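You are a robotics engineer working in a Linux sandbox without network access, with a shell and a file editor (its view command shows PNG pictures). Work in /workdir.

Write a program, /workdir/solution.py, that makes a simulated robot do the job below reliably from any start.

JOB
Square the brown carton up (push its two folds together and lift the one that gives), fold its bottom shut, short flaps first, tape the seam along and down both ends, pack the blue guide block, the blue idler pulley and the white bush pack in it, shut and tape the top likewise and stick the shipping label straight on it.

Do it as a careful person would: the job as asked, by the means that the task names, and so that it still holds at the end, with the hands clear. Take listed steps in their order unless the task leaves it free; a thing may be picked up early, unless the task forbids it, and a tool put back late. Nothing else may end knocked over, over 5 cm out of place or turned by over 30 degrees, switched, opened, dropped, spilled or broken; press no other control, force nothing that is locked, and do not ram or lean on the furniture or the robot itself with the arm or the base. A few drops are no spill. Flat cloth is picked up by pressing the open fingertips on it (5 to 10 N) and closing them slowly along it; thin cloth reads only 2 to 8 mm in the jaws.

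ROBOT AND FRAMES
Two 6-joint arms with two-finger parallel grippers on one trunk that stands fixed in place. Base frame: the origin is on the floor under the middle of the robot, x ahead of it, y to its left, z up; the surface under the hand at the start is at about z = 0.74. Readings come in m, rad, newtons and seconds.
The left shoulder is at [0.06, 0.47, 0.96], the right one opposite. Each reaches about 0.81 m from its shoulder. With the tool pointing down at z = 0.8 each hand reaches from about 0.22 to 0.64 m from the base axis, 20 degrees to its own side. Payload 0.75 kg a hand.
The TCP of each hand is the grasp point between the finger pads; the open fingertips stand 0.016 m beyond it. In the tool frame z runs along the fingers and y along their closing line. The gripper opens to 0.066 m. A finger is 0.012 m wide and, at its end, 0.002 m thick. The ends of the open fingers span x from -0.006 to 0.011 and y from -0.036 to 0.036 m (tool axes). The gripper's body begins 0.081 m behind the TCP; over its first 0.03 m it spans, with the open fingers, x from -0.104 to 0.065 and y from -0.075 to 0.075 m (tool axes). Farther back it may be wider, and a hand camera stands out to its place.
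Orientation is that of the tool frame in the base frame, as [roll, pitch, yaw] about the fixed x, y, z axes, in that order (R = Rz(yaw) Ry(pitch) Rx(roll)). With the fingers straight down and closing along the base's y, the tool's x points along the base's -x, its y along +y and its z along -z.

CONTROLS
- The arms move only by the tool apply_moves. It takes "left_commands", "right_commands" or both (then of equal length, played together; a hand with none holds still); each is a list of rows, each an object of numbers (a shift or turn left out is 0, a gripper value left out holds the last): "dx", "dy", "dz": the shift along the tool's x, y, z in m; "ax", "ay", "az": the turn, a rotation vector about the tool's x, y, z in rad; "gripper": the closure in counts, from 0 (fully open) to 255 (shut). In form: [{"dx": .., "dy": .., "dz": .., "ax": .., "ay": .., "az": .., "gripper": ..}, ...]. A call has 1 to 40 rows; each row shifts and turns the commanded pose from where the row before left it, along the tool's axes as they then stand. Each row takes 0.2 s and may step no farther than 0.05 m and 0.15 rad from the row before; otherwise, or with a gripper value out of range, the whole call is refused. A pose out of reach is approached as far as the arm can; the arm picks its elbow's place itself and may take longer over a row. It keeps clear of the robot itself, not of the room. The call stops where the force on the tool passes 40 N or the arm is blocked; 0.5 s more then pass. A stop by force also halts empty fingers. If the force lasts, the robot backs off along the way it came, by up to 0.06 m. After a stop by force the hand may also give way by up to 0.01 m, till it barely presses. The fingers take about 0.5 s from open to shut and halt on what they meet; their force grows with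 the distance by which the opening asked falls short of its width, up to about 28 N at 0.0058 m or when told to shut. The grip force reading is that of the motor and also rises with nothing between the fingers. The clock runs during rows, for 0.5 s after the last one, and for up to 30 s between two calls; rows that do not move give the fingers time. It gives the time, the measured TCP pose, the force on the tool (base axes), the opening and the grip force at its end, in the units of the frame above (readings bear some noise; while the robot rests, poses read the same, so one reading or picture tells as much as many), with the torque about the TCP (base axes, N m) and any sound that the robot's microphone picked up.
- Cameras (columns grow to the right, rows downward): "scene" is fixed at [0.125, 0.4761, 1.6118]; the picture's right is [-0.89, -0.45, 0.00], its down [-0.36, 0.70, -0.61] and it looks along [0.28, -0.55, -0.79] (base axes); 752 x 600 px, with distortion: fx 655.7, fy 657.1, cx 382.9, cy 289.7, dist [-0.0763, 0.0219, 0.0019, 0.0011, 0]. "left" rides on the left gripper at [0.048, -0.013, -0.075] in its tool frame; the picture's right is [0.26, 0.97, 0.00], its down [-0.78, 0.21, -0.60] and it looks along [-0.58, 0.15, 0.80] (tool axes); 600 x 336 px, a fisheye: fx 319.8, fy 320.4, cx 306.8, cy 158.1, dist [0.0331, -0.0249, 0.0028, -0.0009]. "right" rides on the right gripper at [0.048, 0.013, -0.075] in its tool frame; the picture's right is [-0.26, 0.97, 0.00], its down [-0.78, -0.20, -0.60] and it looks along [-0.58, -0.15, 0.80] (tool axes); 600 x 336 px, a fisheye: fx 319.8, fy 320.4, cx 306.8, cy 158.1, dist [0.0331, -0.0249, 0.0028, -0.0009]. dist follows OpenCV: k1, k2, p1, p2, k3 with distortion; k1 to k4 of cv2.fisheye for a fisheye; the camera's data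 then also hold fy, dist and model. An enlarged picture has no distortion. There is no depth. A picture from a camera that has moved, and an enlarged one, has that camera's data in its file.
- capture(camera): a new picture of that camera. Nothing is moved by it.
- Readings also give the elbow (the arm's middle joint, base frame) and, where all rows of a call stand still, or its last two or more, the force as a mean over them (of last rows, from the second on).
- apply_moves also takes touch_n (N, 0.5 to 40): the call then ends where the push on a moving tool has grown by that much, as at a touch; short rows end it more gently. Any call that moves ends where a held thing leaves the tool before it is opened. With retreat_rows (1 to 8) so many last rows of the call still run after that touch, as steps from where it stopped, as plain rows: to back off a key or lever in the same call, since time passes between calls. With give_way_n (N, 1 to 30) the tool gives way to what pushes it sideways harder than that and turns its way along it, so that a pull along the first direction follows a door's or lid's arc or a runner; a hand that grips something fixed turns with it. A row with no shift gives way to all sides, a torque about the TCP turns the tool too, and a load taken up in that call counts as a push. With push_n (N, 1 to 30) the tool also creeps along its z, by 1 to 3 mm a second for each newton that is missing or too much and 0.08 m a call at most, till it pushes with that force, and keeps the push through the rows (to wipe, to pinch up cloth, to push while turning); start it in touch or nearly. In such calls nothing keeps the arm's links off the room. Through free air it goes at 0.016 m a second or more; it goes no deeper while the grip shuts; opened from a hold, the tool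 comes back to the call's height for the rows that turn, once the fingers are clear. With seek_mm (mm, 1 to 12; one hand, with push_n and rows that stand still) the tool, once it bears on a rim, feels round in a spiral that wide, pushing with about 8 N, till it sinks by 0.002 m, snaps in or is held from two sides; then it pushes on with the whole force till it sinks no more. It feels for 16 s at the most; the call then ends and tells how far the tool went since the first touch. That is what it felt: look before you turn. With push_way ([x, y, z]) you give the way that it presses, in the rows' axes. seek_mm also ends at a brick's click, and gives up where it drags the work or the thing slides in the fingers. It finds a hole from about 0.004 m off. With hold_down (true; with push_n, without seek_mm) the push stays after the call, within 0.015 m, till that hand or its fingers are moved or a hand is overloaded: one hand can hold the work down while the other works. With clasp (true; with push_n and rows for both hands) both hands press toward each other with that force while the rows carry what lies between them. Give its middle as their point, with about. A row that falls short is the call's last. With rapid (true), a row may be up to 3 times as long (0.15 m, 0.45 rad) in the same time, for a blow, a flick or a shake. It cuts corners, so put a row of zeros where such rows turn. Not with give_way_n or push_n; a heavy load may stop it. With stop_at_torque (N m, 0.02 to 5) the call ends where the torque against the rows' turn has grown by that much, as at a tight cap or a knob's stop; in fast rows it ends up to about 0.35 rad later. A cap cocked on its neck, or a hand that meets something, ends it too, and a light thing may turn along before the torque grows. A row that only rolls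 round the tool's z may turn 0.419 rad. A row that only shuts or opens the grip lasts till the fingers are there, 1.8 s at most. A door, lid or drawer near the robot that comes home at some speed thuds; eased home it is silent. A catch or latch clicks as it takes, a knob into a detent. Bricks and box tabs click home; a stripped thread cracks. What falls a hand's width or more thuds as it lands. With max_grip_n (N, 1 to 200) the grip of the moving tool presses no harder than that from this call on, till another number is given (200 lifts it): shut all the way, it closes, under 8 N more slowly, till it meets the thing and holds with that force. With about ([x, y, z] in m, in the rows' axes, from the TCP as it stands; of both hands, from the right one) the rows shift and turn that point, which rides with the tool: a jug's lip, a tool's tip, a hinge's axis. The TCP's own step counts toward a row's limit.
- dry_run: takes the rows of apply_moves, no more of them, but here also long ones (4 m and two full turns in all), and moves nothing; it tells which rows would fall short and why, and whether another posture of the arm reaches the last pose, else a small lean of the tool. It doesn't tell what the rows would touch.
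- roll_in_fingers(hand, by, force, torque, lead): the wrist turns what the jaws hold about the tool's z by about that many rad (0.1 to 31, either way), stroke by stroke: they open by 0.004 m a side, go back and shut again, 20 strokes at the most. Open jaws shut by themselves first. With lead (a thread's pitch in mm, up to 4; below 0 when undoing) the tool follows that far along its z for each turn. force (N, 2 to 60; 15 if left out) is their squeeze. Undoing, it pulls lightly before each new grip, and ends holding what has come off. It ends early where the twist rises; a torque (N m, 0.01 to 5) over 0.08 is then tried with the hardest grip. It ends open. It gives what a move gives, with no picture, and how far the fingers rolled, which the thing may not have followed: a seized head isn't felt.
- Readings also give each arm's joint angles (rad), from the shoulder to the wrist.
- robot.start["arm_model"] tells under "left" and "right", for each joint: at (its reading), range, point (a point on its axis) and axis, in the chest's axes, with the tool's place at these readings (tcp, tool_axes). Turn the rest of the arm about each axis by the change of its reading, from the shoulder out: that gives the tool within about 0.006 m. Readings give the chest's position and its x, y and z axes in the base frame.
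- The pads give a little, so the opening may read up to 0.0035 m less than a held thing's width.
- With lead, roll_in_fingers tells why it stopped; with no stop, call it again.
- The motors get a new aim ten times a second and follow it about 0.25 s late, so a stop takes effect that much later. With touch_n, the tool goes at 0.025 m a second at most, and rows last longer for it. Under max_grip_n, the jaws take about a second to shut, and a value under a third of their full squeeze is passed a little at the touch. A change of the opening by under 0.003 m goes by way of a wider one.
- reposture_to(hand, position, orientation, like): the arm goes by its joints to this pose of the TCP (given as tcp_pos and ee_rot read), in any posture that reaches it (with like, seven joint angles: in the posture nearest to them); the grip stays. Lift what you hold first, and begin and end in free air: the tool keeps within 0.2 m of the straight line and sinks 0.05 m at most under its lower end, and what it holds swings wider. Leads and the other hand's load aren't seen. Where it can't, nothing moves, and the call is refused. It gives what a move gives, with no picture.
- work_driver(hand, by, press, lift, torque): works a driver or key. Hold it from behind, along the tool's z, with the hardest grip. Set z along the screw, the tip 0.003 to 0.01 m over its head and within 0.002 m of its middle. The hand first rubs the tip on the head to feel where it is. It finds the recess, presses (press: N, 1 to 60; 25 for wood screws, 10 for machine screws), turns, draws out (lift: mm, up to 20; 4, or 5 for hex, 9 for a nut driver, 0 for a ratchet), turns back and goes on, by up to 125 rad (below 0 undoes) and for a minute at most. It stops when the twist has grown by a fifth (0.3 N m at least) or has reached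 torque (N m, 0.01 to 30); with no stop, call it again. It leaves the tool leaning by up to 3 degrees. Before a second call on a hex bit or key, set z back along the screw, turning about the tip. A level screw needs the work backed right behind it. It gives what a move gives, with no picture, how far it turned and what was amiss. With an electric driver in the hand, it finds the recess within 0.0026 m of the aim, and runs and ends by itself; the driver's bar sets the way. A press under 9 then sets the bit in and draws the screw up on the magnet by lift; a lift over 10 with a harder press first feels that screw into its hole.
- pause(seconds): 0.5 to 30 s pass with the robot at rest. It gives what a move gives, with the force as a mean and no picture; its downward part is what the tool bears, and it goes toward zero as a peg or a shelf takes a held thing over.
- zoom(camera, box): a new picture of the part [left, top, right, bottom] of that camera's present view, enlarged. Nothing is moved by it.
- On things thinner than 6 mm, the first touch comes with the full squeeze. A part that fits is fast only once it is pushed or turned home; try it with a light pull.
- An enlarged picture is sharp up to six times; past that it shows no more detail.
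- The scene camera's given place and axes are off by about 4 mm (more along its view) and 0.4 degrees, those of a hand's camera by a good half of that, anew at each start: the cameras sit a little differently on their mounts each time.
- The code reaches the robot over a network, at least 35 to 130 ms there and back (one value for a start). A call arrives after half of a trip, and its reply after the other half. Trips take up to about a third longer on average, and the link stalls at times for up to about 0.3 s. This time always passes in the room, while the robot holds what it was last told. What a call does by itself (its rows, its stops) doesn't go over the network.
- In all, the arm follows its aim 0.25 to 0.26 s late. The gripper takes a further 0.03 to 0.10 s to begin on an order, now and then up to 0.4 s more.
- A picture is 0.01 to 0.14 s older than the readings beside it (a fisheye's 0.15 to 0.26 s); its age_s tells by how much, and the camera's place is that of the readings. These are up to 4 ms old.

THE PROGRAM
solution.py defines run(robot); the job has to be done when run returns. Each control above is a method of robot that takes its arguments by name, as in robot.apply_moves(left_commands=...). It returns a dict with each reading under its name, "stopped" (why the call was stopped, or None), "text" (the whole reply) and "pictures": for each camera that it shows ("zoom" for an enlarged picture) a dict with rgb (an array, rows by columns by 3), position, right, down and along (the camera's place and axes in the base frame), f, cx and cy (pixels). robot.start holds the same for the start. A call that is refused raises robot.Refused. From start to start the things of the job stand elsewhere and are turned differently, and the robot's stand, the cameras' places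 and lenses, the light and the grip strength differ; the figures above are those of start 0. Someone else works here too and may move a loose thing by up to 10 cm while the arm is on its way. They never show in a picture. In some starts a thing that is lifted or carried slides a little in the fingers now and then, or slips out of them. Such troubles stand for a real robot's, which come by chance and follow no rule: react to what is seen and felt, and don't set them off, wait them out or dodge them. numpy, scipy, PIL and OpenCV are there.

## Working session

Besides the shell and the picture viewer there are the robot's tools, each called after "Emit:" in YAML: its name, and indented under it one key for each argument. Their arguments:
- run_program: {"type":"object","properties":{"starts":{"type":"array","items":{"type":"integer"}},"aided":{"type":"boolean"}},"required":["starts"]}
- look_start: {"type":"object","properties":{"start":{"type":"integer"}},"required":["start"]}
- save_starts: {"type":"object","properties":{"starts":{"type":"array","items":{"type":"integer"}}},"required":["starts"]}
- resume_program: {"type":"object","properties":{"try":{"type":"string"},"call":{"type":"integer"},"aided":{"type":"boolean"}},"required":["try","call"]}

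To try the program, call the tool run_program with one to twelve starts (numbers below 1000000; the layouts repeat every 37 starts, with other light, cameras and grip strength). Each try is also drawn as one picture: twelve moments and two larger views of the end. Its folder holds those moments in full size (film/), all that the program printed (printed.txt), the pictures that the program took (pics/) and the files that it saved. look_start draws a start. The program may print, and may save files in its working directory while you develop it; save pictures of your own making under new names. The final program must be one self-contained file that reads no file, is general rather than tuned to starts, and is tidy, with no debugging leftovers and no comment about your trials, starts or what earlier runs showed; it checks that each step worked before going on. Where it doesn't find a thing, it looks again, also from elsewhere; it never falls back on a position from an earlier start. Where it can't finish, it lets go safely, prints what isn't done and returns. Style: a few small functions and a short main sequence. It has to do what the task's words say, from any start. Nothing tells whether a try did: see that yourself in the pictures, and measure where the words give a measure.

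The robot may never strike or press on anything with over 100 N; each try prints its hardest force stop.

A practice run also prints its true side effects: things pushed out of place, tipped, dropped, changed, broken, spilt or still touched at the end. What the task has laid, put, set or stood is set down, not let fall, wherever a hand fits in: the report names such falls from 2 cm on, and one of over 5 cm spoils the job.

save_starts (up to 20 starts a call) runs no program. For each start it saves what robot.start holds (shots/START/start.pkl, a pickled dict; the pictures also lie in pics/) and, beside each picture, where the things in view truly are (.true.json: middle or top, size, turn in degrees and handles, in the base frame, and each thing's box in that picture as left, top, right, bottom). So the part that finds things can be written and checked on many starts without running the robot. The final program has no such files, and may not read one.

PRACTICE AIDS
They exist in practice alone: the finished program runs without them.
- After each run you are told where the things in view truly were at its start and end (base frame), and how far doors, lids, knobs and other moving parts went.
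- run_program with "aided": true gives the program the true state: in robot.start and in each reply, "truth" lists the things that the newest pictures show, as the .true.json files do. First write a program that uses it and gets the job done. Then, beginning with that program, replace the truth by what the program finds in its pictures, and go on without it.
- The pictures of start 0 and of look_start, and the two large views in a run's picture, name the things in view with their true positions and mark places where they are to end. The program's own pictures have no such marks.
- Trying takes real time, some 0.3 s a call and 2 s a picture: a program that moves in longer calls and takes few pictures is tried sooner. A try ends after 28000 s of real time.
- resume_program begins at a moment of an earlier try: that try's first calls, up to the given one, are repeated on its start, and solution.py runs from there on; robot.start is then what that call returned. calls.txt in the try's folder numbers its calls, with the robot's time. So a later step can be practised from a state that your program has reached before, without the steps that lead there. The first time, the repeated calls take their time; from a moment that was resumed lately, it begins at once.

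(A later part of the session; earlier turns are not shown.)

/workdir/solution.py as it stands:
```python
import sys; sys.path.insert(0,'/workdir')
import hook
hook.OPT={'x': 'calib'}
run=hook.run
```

View /workdir/tmp/a.png

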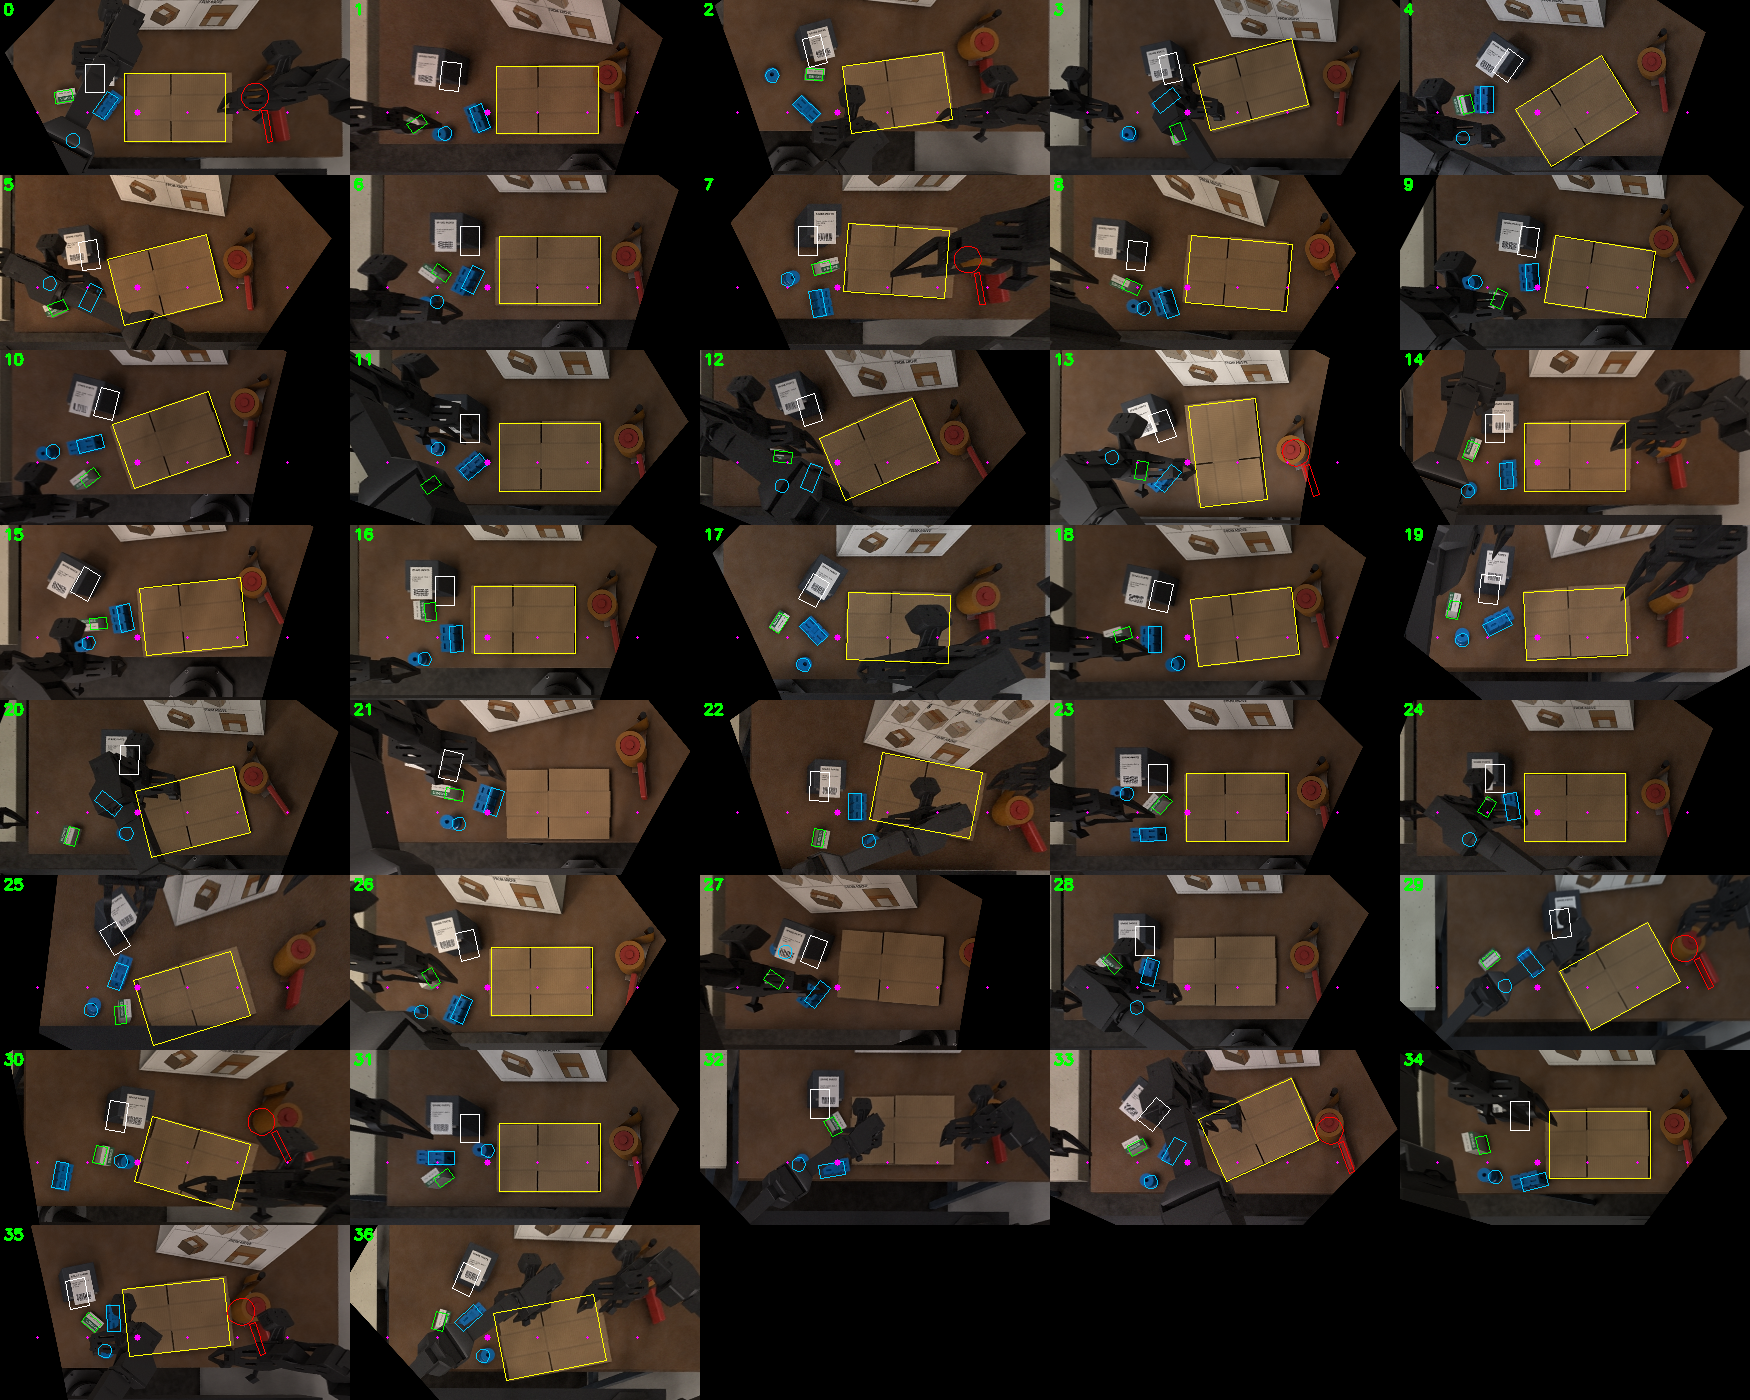

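```bash
cd /workdir && for r in 014 015 016 021 022 023 033 034 036; do echo "#### $r"; sed -n '4,$p' runs/${r}_*/solution.py; done; cat runs/015_*/printed.txt | cut -c1-200 | tail -12
```

```text
#### 014
    b=Bot(robot,('013_start14',12))
    x=.42
    RL=Rx(-38*D)@DOWN
    RR=Rx(40*D)@DOWN
    pl=V(x,.062,.742)-RL@V(0,0,.016)
    b.go(left=[(pl+(0,0,.06),RL,0)],right=[((x,-.42,.8),RR,0)]); b.pic(); b.st()
    b.call('zoom',camera='right',box=[200,20,400,130])
    for g in (.012,.009,.015,.006):
        pr=V(x,-.385,.739)-RR@V(0,-g/2-.002,.016)
        b.go(left=[(pl,)],right=[(pr,RR,g)],v=.05); b.st(g)
        b.go(left=[(pl+(0,-.012,-.002),)],right=[(pr+(0,.035,0),)],v=.02); b.st()
        b.keep(b.call('zoom',camera='right',box=[240,50,380,130])['pictures']['zoom'],'z')
        b.go(right=[(b.Rr.ap+(0,.012,.04),)],v=.02)
        for i in range(3):
            r=b.go(right=[(b.Rr.ap+(-.003,.009,.004),)],left=[(b.L.ap+(-.004,-.005,0),)],v=.02)
            if b.T['left wall']['now']>6 or r['stopped']: break
        b.st(b.T['left wall']['now'])
        if b.T['left wall']['now']>6: break
        b.go(right=[(b.Rr.ap+(0,-.025,-.05),),(pr,)],left=[(pl,)],v=.05)
    b.pic(); b.keep(b.call('zoom',camera='left',box=[240,50,380,130])['pictures']['zoom'],'z')
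#### 015
    b=Bot(robot,('014_start14',15))
    x=.42
    RL=Rx(-38*D)@DOWN
    RR=Rx(40*D)@DOWN
    pl=V(x,.062,.742)-RL@V(0,0,.016)
    for z in (.759,.7575,.7605):
        pr=V(x,-.395,z)
        b.go(left=[(pl,)],right=[(pr,RR,0)],v=.05); b.go(right=[(pr+(0,.018,0),)]); settle(b,right=pr+(0,.018,0),tol=.0005); b.st(z)
        b.go(left=[(pl+(0,-.012,-.002),)],right=[(b.Rr.ap+(0,.025,0),)],v=.02); b.st()
        hz(b,'right')
        b.go(right=[(b.Rr.ap+(0,.012,.04),)],v=.02)
        for i in range(3):
            r=b.go(right=[(b.Rr.ap+(-.003,.009,.004),)],left=[(b.L.ap+(-.004,-.005,0),)],v=.02)
            if b.T['left wall']['now']>6 or r['stopped']: break
        b.st(b.T['left wall']['now']); hz(b,'right')
        if b.T['left wall']['now']>6: break
        b.go(right=[(b.Rr.ap+(0,-.025,-.05),),(pr,)],left=[(pl,)],v=.05)
#### 016
    b=Bot(robot,('015_start14',38))
    x=.42; B=V(x,-.176,.743)
    RR=Rx(40*D)@DOWN; tip=V(0,0,.016)
    C=lambda t: B+.17*V(0,-np.cos(t*D),np.sin(t*D))
    print(b.Rr.p+RR@tip, C(12.5))
    b.go(left=[(b.L.p+(0,-.003,0),)],right=[(C(20)-RR@tip+(0,.004,.004),)],v=.03); b.st()
    for t in (30,45,60,75,88):
        b.go(right=[(C(t)-RR@tip+(0,.002,.004),)],v=.04); b.st(t); hz(b,'right')
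    b.pic()
    b.go(right=[(b.Rr.ap+(0,-.05,.04),)],left=[(b.L.ap+(0,.02,.1),)],v=.04); b.st()
    b.call('pause',seconds=5); b.st(); b.pic()
#### 021
    b=Bot(robot,('020_start14',9))
    d=-X
    P=lambda x,z,a: gunpose(b,V(x,-.25,z),d,a)
    for a,x in ((60,.52),(95,.44),(30,.44)):
        b.go(right=[P(x,.80,a)]);
        b.go(right=[P(x,.735,a)],v=.03); b.st(a,'r'); gun(b)
        b.call('pause',seconds=1)
        b.go(right=[P(x-.05,.745,a)],v=.03); b.st(a,'r'); gun(b)
        b.zoom(V(x-.03,-.25,.78),.15)
        b.go(right=[P(x-.05,.80,a)],v=.04); b.st(a,'r')
        b.zoom(V(x-.03,-.25,.78),.15)
#### 022
    b=Bot(robot,('018_start14',68))
    c,eL,eW,eH=cpose(b); print(c,eL,eW,eH)
    def both(c,half,roll,pitch,g=None,v=None,yaw=0):
        o={}
        for n,s in SIDE.items():
            R=Rz(yaw*D)@Ry(roll*D)@frame(V(0,-s,0),x=-Z)@Ry(pitch*D)
            o[n]=(c+Rz(yaw*D)@V(0,s*half,0)-R@V(0,0,.016),R,g,v)
        return o
    def go(*ks,**k): b.go(left=[x['left'] for x in ks],right=[x['right'] for x in ks],**k); b.st()
    go(both(c+(0,0,.17),.17,0,30,.04))
    go(both(c+(0,0,.005),.145,0,30))
    go(both(c+(0,0,.005),.105,0,30),v=.04)
    go(both(c+(0,0,.1),.105,0,0),v=.06); b.pic()
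    c2=V(.39,-.14,.925)
    go(both(c2,.105,90,0),v=.06,w=.5); print(*cpose(b))
    go(both(c2-(0,0,.05),.105,90,0),v=.04); b.pic()
    go(both(c2-(0,0,.05),.16,90,0),v=.04); print(*cpose(b))
    go(both(c2+(0,0,.15),.2,0,45)); b.pic()
#### 023
    b=Bot(robot,('022_start14',79))
    c,eL,eW,eH=cpose(b)
    H={'left':V(*b.T['left bottom flap']['pivot']),'right':V(*b.T['right bottom flap']['pivot'])}
    def both(a,r=.06,up=0,pitch=60):
        o={}
        for n,s in SIDE.items():
            R=frame(s*eL,x=-Z)@Ry(pitch*D)
            o[n]=(H[n]+r*(Z*np.cos(a*D)+s*eL*np.sin(a*D))+Z*up-R@V(0,0,.016),R,0)
        return o
    def go(*ks,**k): b.go(left=[x['left'] for x in ks],right=[x['right'] for x in ks],**k); b.st()
    go(both(-25,up=.06),both(-25))
    a0=0
    for a in (45,90,120,150):
        go(*[both(t) for t in range(a0,a+1,15)],v=.06)
        go(*[both(t) for t in range(a,a-70,-15)],v=.08); a0=a-60
    b.pic()
    go(both(90,up=.12)); b.call('pause',seconds=10); b.st(); b.pic()
#### 033
    b=Bot(robot,('032_start14',104))
    c,d,e=expect(b,V(.38,-.13,.876),Rz(-45*D)@-X)   # d: toward the left end, e: toward the near/right side
    top=c+Z*.05
    def push(n,R,s,a,r=.068,up=0,F=3,along=0):
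        t=a*D; p=top+d*along+s*e*.087+r*(Z*np.cos(t)-s*e*np.sin(t))+Z*up-R@TIP
        return (p+give(n,p,R,F*(-s*e*np.cos(t)-Z*np.sin(t))),R,0)
    RH=frame(-Z*np.cos(8*D)-e*np.sin(8*D),x=e); A=top+e*.005-Z*.027-RH@TIP
    RL=radial('left',c,45,-20)
    P2=lambda a,**k: push('left',RL,-1,a,along=.05,**k)
    b.go(right=[(A+(0,0,.14),RH,.066),(A,None,None,.08)],left=jpath(b,'left',*P2(-25,up=.06,F=0))+[P2(-20,F=0)]); b.st(); b.pic()
    for a in (15,30,45):
        b.go(left=[P2(t) for t in (a-8,a)],v=.04); b.st(a,'l')
    b.pic()
    b.go(right=[(A+(0,0,.14)+e*.02,)]); b.st()
    b.go(left=[P2(60),P2(75,r=.06),P2(90,r=.055,F=10)],v=.05); b.st('','l')
    RR=radial('right',c,60)
    P1=lambda a,**k: push('right',RR,1,a,along=-.02,**k)
    b.go(right=[P1(-30,up=.06,F=0),P1(-20,F=0)]); b.pic()
    for a in range(0,91,30):
        b.go(right=[P1(t,r=.07-t/6000) for t in (a-15,a)],v=.05); b.st(a,'r')
        if b.last['stopped'] or np.linalg.norm(b.Rr.f)>20: return
    b.call('pause',seconds=2); b.pic()
    b.go(left=[(b.L.ap+(0,0,.12),)],right=[(b.Rr.ap+(0,0,.12),)],v=.1); b.st(); b.pic()
#### 034
    b=Bot(robot,('032_start14',104))
    c,d,e=expect(b,V(.38,-.13,.876),Rz(-45*D)@-X)   # d: toward the left end, e: toward the near/right side
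    top=c+Z*.05
    def push(n,R,s,a,r=.068,up=0,F=8,along=0):
        t=a*D; p=top+d*along+s*e*.087+r*(Z*np.cos(t)-s*e*np.sin(t))+Z*up-R@TIP
        return (p+give(n,p,R,F*(-s*e*np.cos(t)-Z*np.sin(t))),R,0)
    def PL(a,back=0,g=None,side=-1,pitch=25,F=None):
        H=top+e*side*.086; R0=frame(-d*np.cos(pitch*D)-Z*np.sin(pitch*D),x=-Z); p0=H+d*.09+Z*.04-R0@TIP-R0[:,2]*back
        M=ex(d*side*a*D); p=H+M@(p0-H); R=M@R0; return (p+give('left',p,R,-Z*4*(a>0) if F is None else F),R,g)
    RH=frame(-Z*np.cos(8*D)-e*np.sin(8*D),x=e); A=top+e*.005-Z*.027-RH@TIP
    b.go(right=[(A+(0,0,.14),RH,.066),(A,None,None,.08)],left=jpath(b,'left',*PL(0,back=.08,g=.04),flip=True)); print(b.L.q)
    b.go(left=[(*PL(0),.06),(None,None,0),(None,)]); b.st()
    b.go(left=[PL(a) for a in (10,20,30,40)],w=.4); b.st(); b.pic()
    b.go(right=[(A+(0,0,.14)+e*.02,)])
    RR=radial('right',c,60)
    P1=lambda a,**k: push('right',RR,1,a,along=-.0,**k)
    b.go(left=[PL(a) for a in (50,60,70)]+[PL(80,F=-12*Z)],right=[P1(-30,up=.06,F=0),P1(-20,F=0)],w=.4); b.st(); b.pic()
    for a in range(15,91,15):
        b.go(right=[P1(a,r=.07-a/6000)],v=.05); b.st(a,'r')
        if b.last['stopped'] or np.linalg.norm(b.Rr.f)>25: return
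    b.call('pause',seconds=2); b.pic()
    b.go(left=[PL(a) for a in (70,60,50)]+[PL(45,F=0*Z),(None,None,.03),(None,),PL(45,back=.08,F=0*Z)],w=.4); b.st()
    b.go(right=[P1(70,F=0),P1(50,F=0),P1(40,F=0,up=.06)],v=.1); b.st(); b.pic()
#### 036
    b=Bot(robot,('035_start14',112))
    c=V(.394,-.13,.876); d=V(-.722,.692,0); e=np.cross(Z,d)
    top=c+Z*.05
    def push(n,R,s,a,r=.068,up=0,F=6,along=0,G=0*Z):
        t=a*D; p=top+d*along+s*e*.087+r*(Z*np.cos(t)-s*e*np.sin(t))+Z*up-R@TIP
        return (p+give(n,p,R,G+F*(-s*e*np.cos(t)-Z*np.sin(t))),R,0)
    RL=radial('left',c,50,-10); RR=radial('right',c,60)
    P1=lambda a,**k: push('left',RL,-1,a,along=.01,r=.06,**k)
    P2=lambda a,**k: push('right',RR,1,a,along=-.02,r=.07-max(a,0)/4000,**k)
    b.go(left=[(b.L.ap+Z*.09,)])
    b.go(left=jpath(b,'left',*P1(38,up=.05,F=0))+[P1(38,F=0),P1(55),P1(70),P1(90,F=12)]); b.st('','l')
    for a in range(0,91,15):
        b.go(right=[P2(a,F=6*(a>0))],left=[P1(90,F=12,G=e*4*np.cos(a*D)*(a>0))],v=.05); b.st(a,'lr')
        if b.last['stopped'] or np.linalg.norm(b.Rr.f)>25: return
    b.pic(); b.call('pause',seconds=2)
    b.go(right=[P2(70,F=0),P2(50,F=0),P2(40,F=0,up=.06)],left=[P1(70,F=0),P1(50,F=0),P1(40,F=0,up=.06)],v=.1); b.st('free',''); b.pic()
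    c,d,e=expect(b,c,d); top=c+Z*.05; RL=radial('left',c,50,15); p=top+d*.07-RL@TIP
    b.go(left=[(p+Z*.09,RL,.066),(p+give('left',p,RL,-14*Z),None,None,.06)],right=[((.35,-.55,1.),DOWN,.05)]); b.st('','l'); b.pic()
    takegun(b)
[21] 0.759 t=33.2 | l [0.421 0.074 0.754] e[1 2 0] f[-2  2  2] o0.0 | r [ 0.419 -0.377  0.757] e[2 7 2] f[2 1 1] o0.0 || C[0.42, -0.065, 0.742] y-90 t0 lw=2 rw=2
[22]  t=35.2 | l [0.426 0.068 0.753] e[6 8 0] f[-2  5  2] o0.0 | r [ 0.42  -0.364  0.756] e[ 3 -5  1] f[ 2 -5  0] o0.0 || C[0.422, -0.059, 0.742] y-91 t0 lw=2 rw=2
[27] 2.0 t=41.8 | l [0.429 0.07  0.752] e[22 25 -1] f[-7 20 14] o0.0 | r [ 0.42  -0.357  0.802] e[ 12 -38  -5] f[  2 -21   0] o0.0 || C[0.425, -0.057, 0.755] y-91 t7 lw=2 rw=2
[33] 0.7575 t=48.2 | l [0.427 0.074 0.752] e[ 7  2 -2] f[2 0 0] o0.0 | r [ 0.42  -0.377  0.757] e[0 8 4] f[-3  1  1] o0.0 || C[0.421, -0.053, 0.742] y-92 t0 lw=2 rb=0 rw=2
[34]  t=50.2 | l [0.425 0.067 0.753] e[5 7 0] f[-3  4  2] o0.0 | r [ 0.424 -0.365  0.757] e[ 3 -5  3] f[ 0 -5  1] o0.0 || C[0.42, -0.059, 0.742] y-91 t0 lw=2 rw=2
[37] 10.8 t=54.4 | l [0.429 0.071 0.752] e[14 16  0] f[-3 10  6] o0.0 | r [ 0.423 -0.356  0.796] e[  6 -18  -2] f[  3 -10  -2] o0.0 || C[0.424, -0.056, 0.745] y-92 t1 lw=10 rw=10
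```

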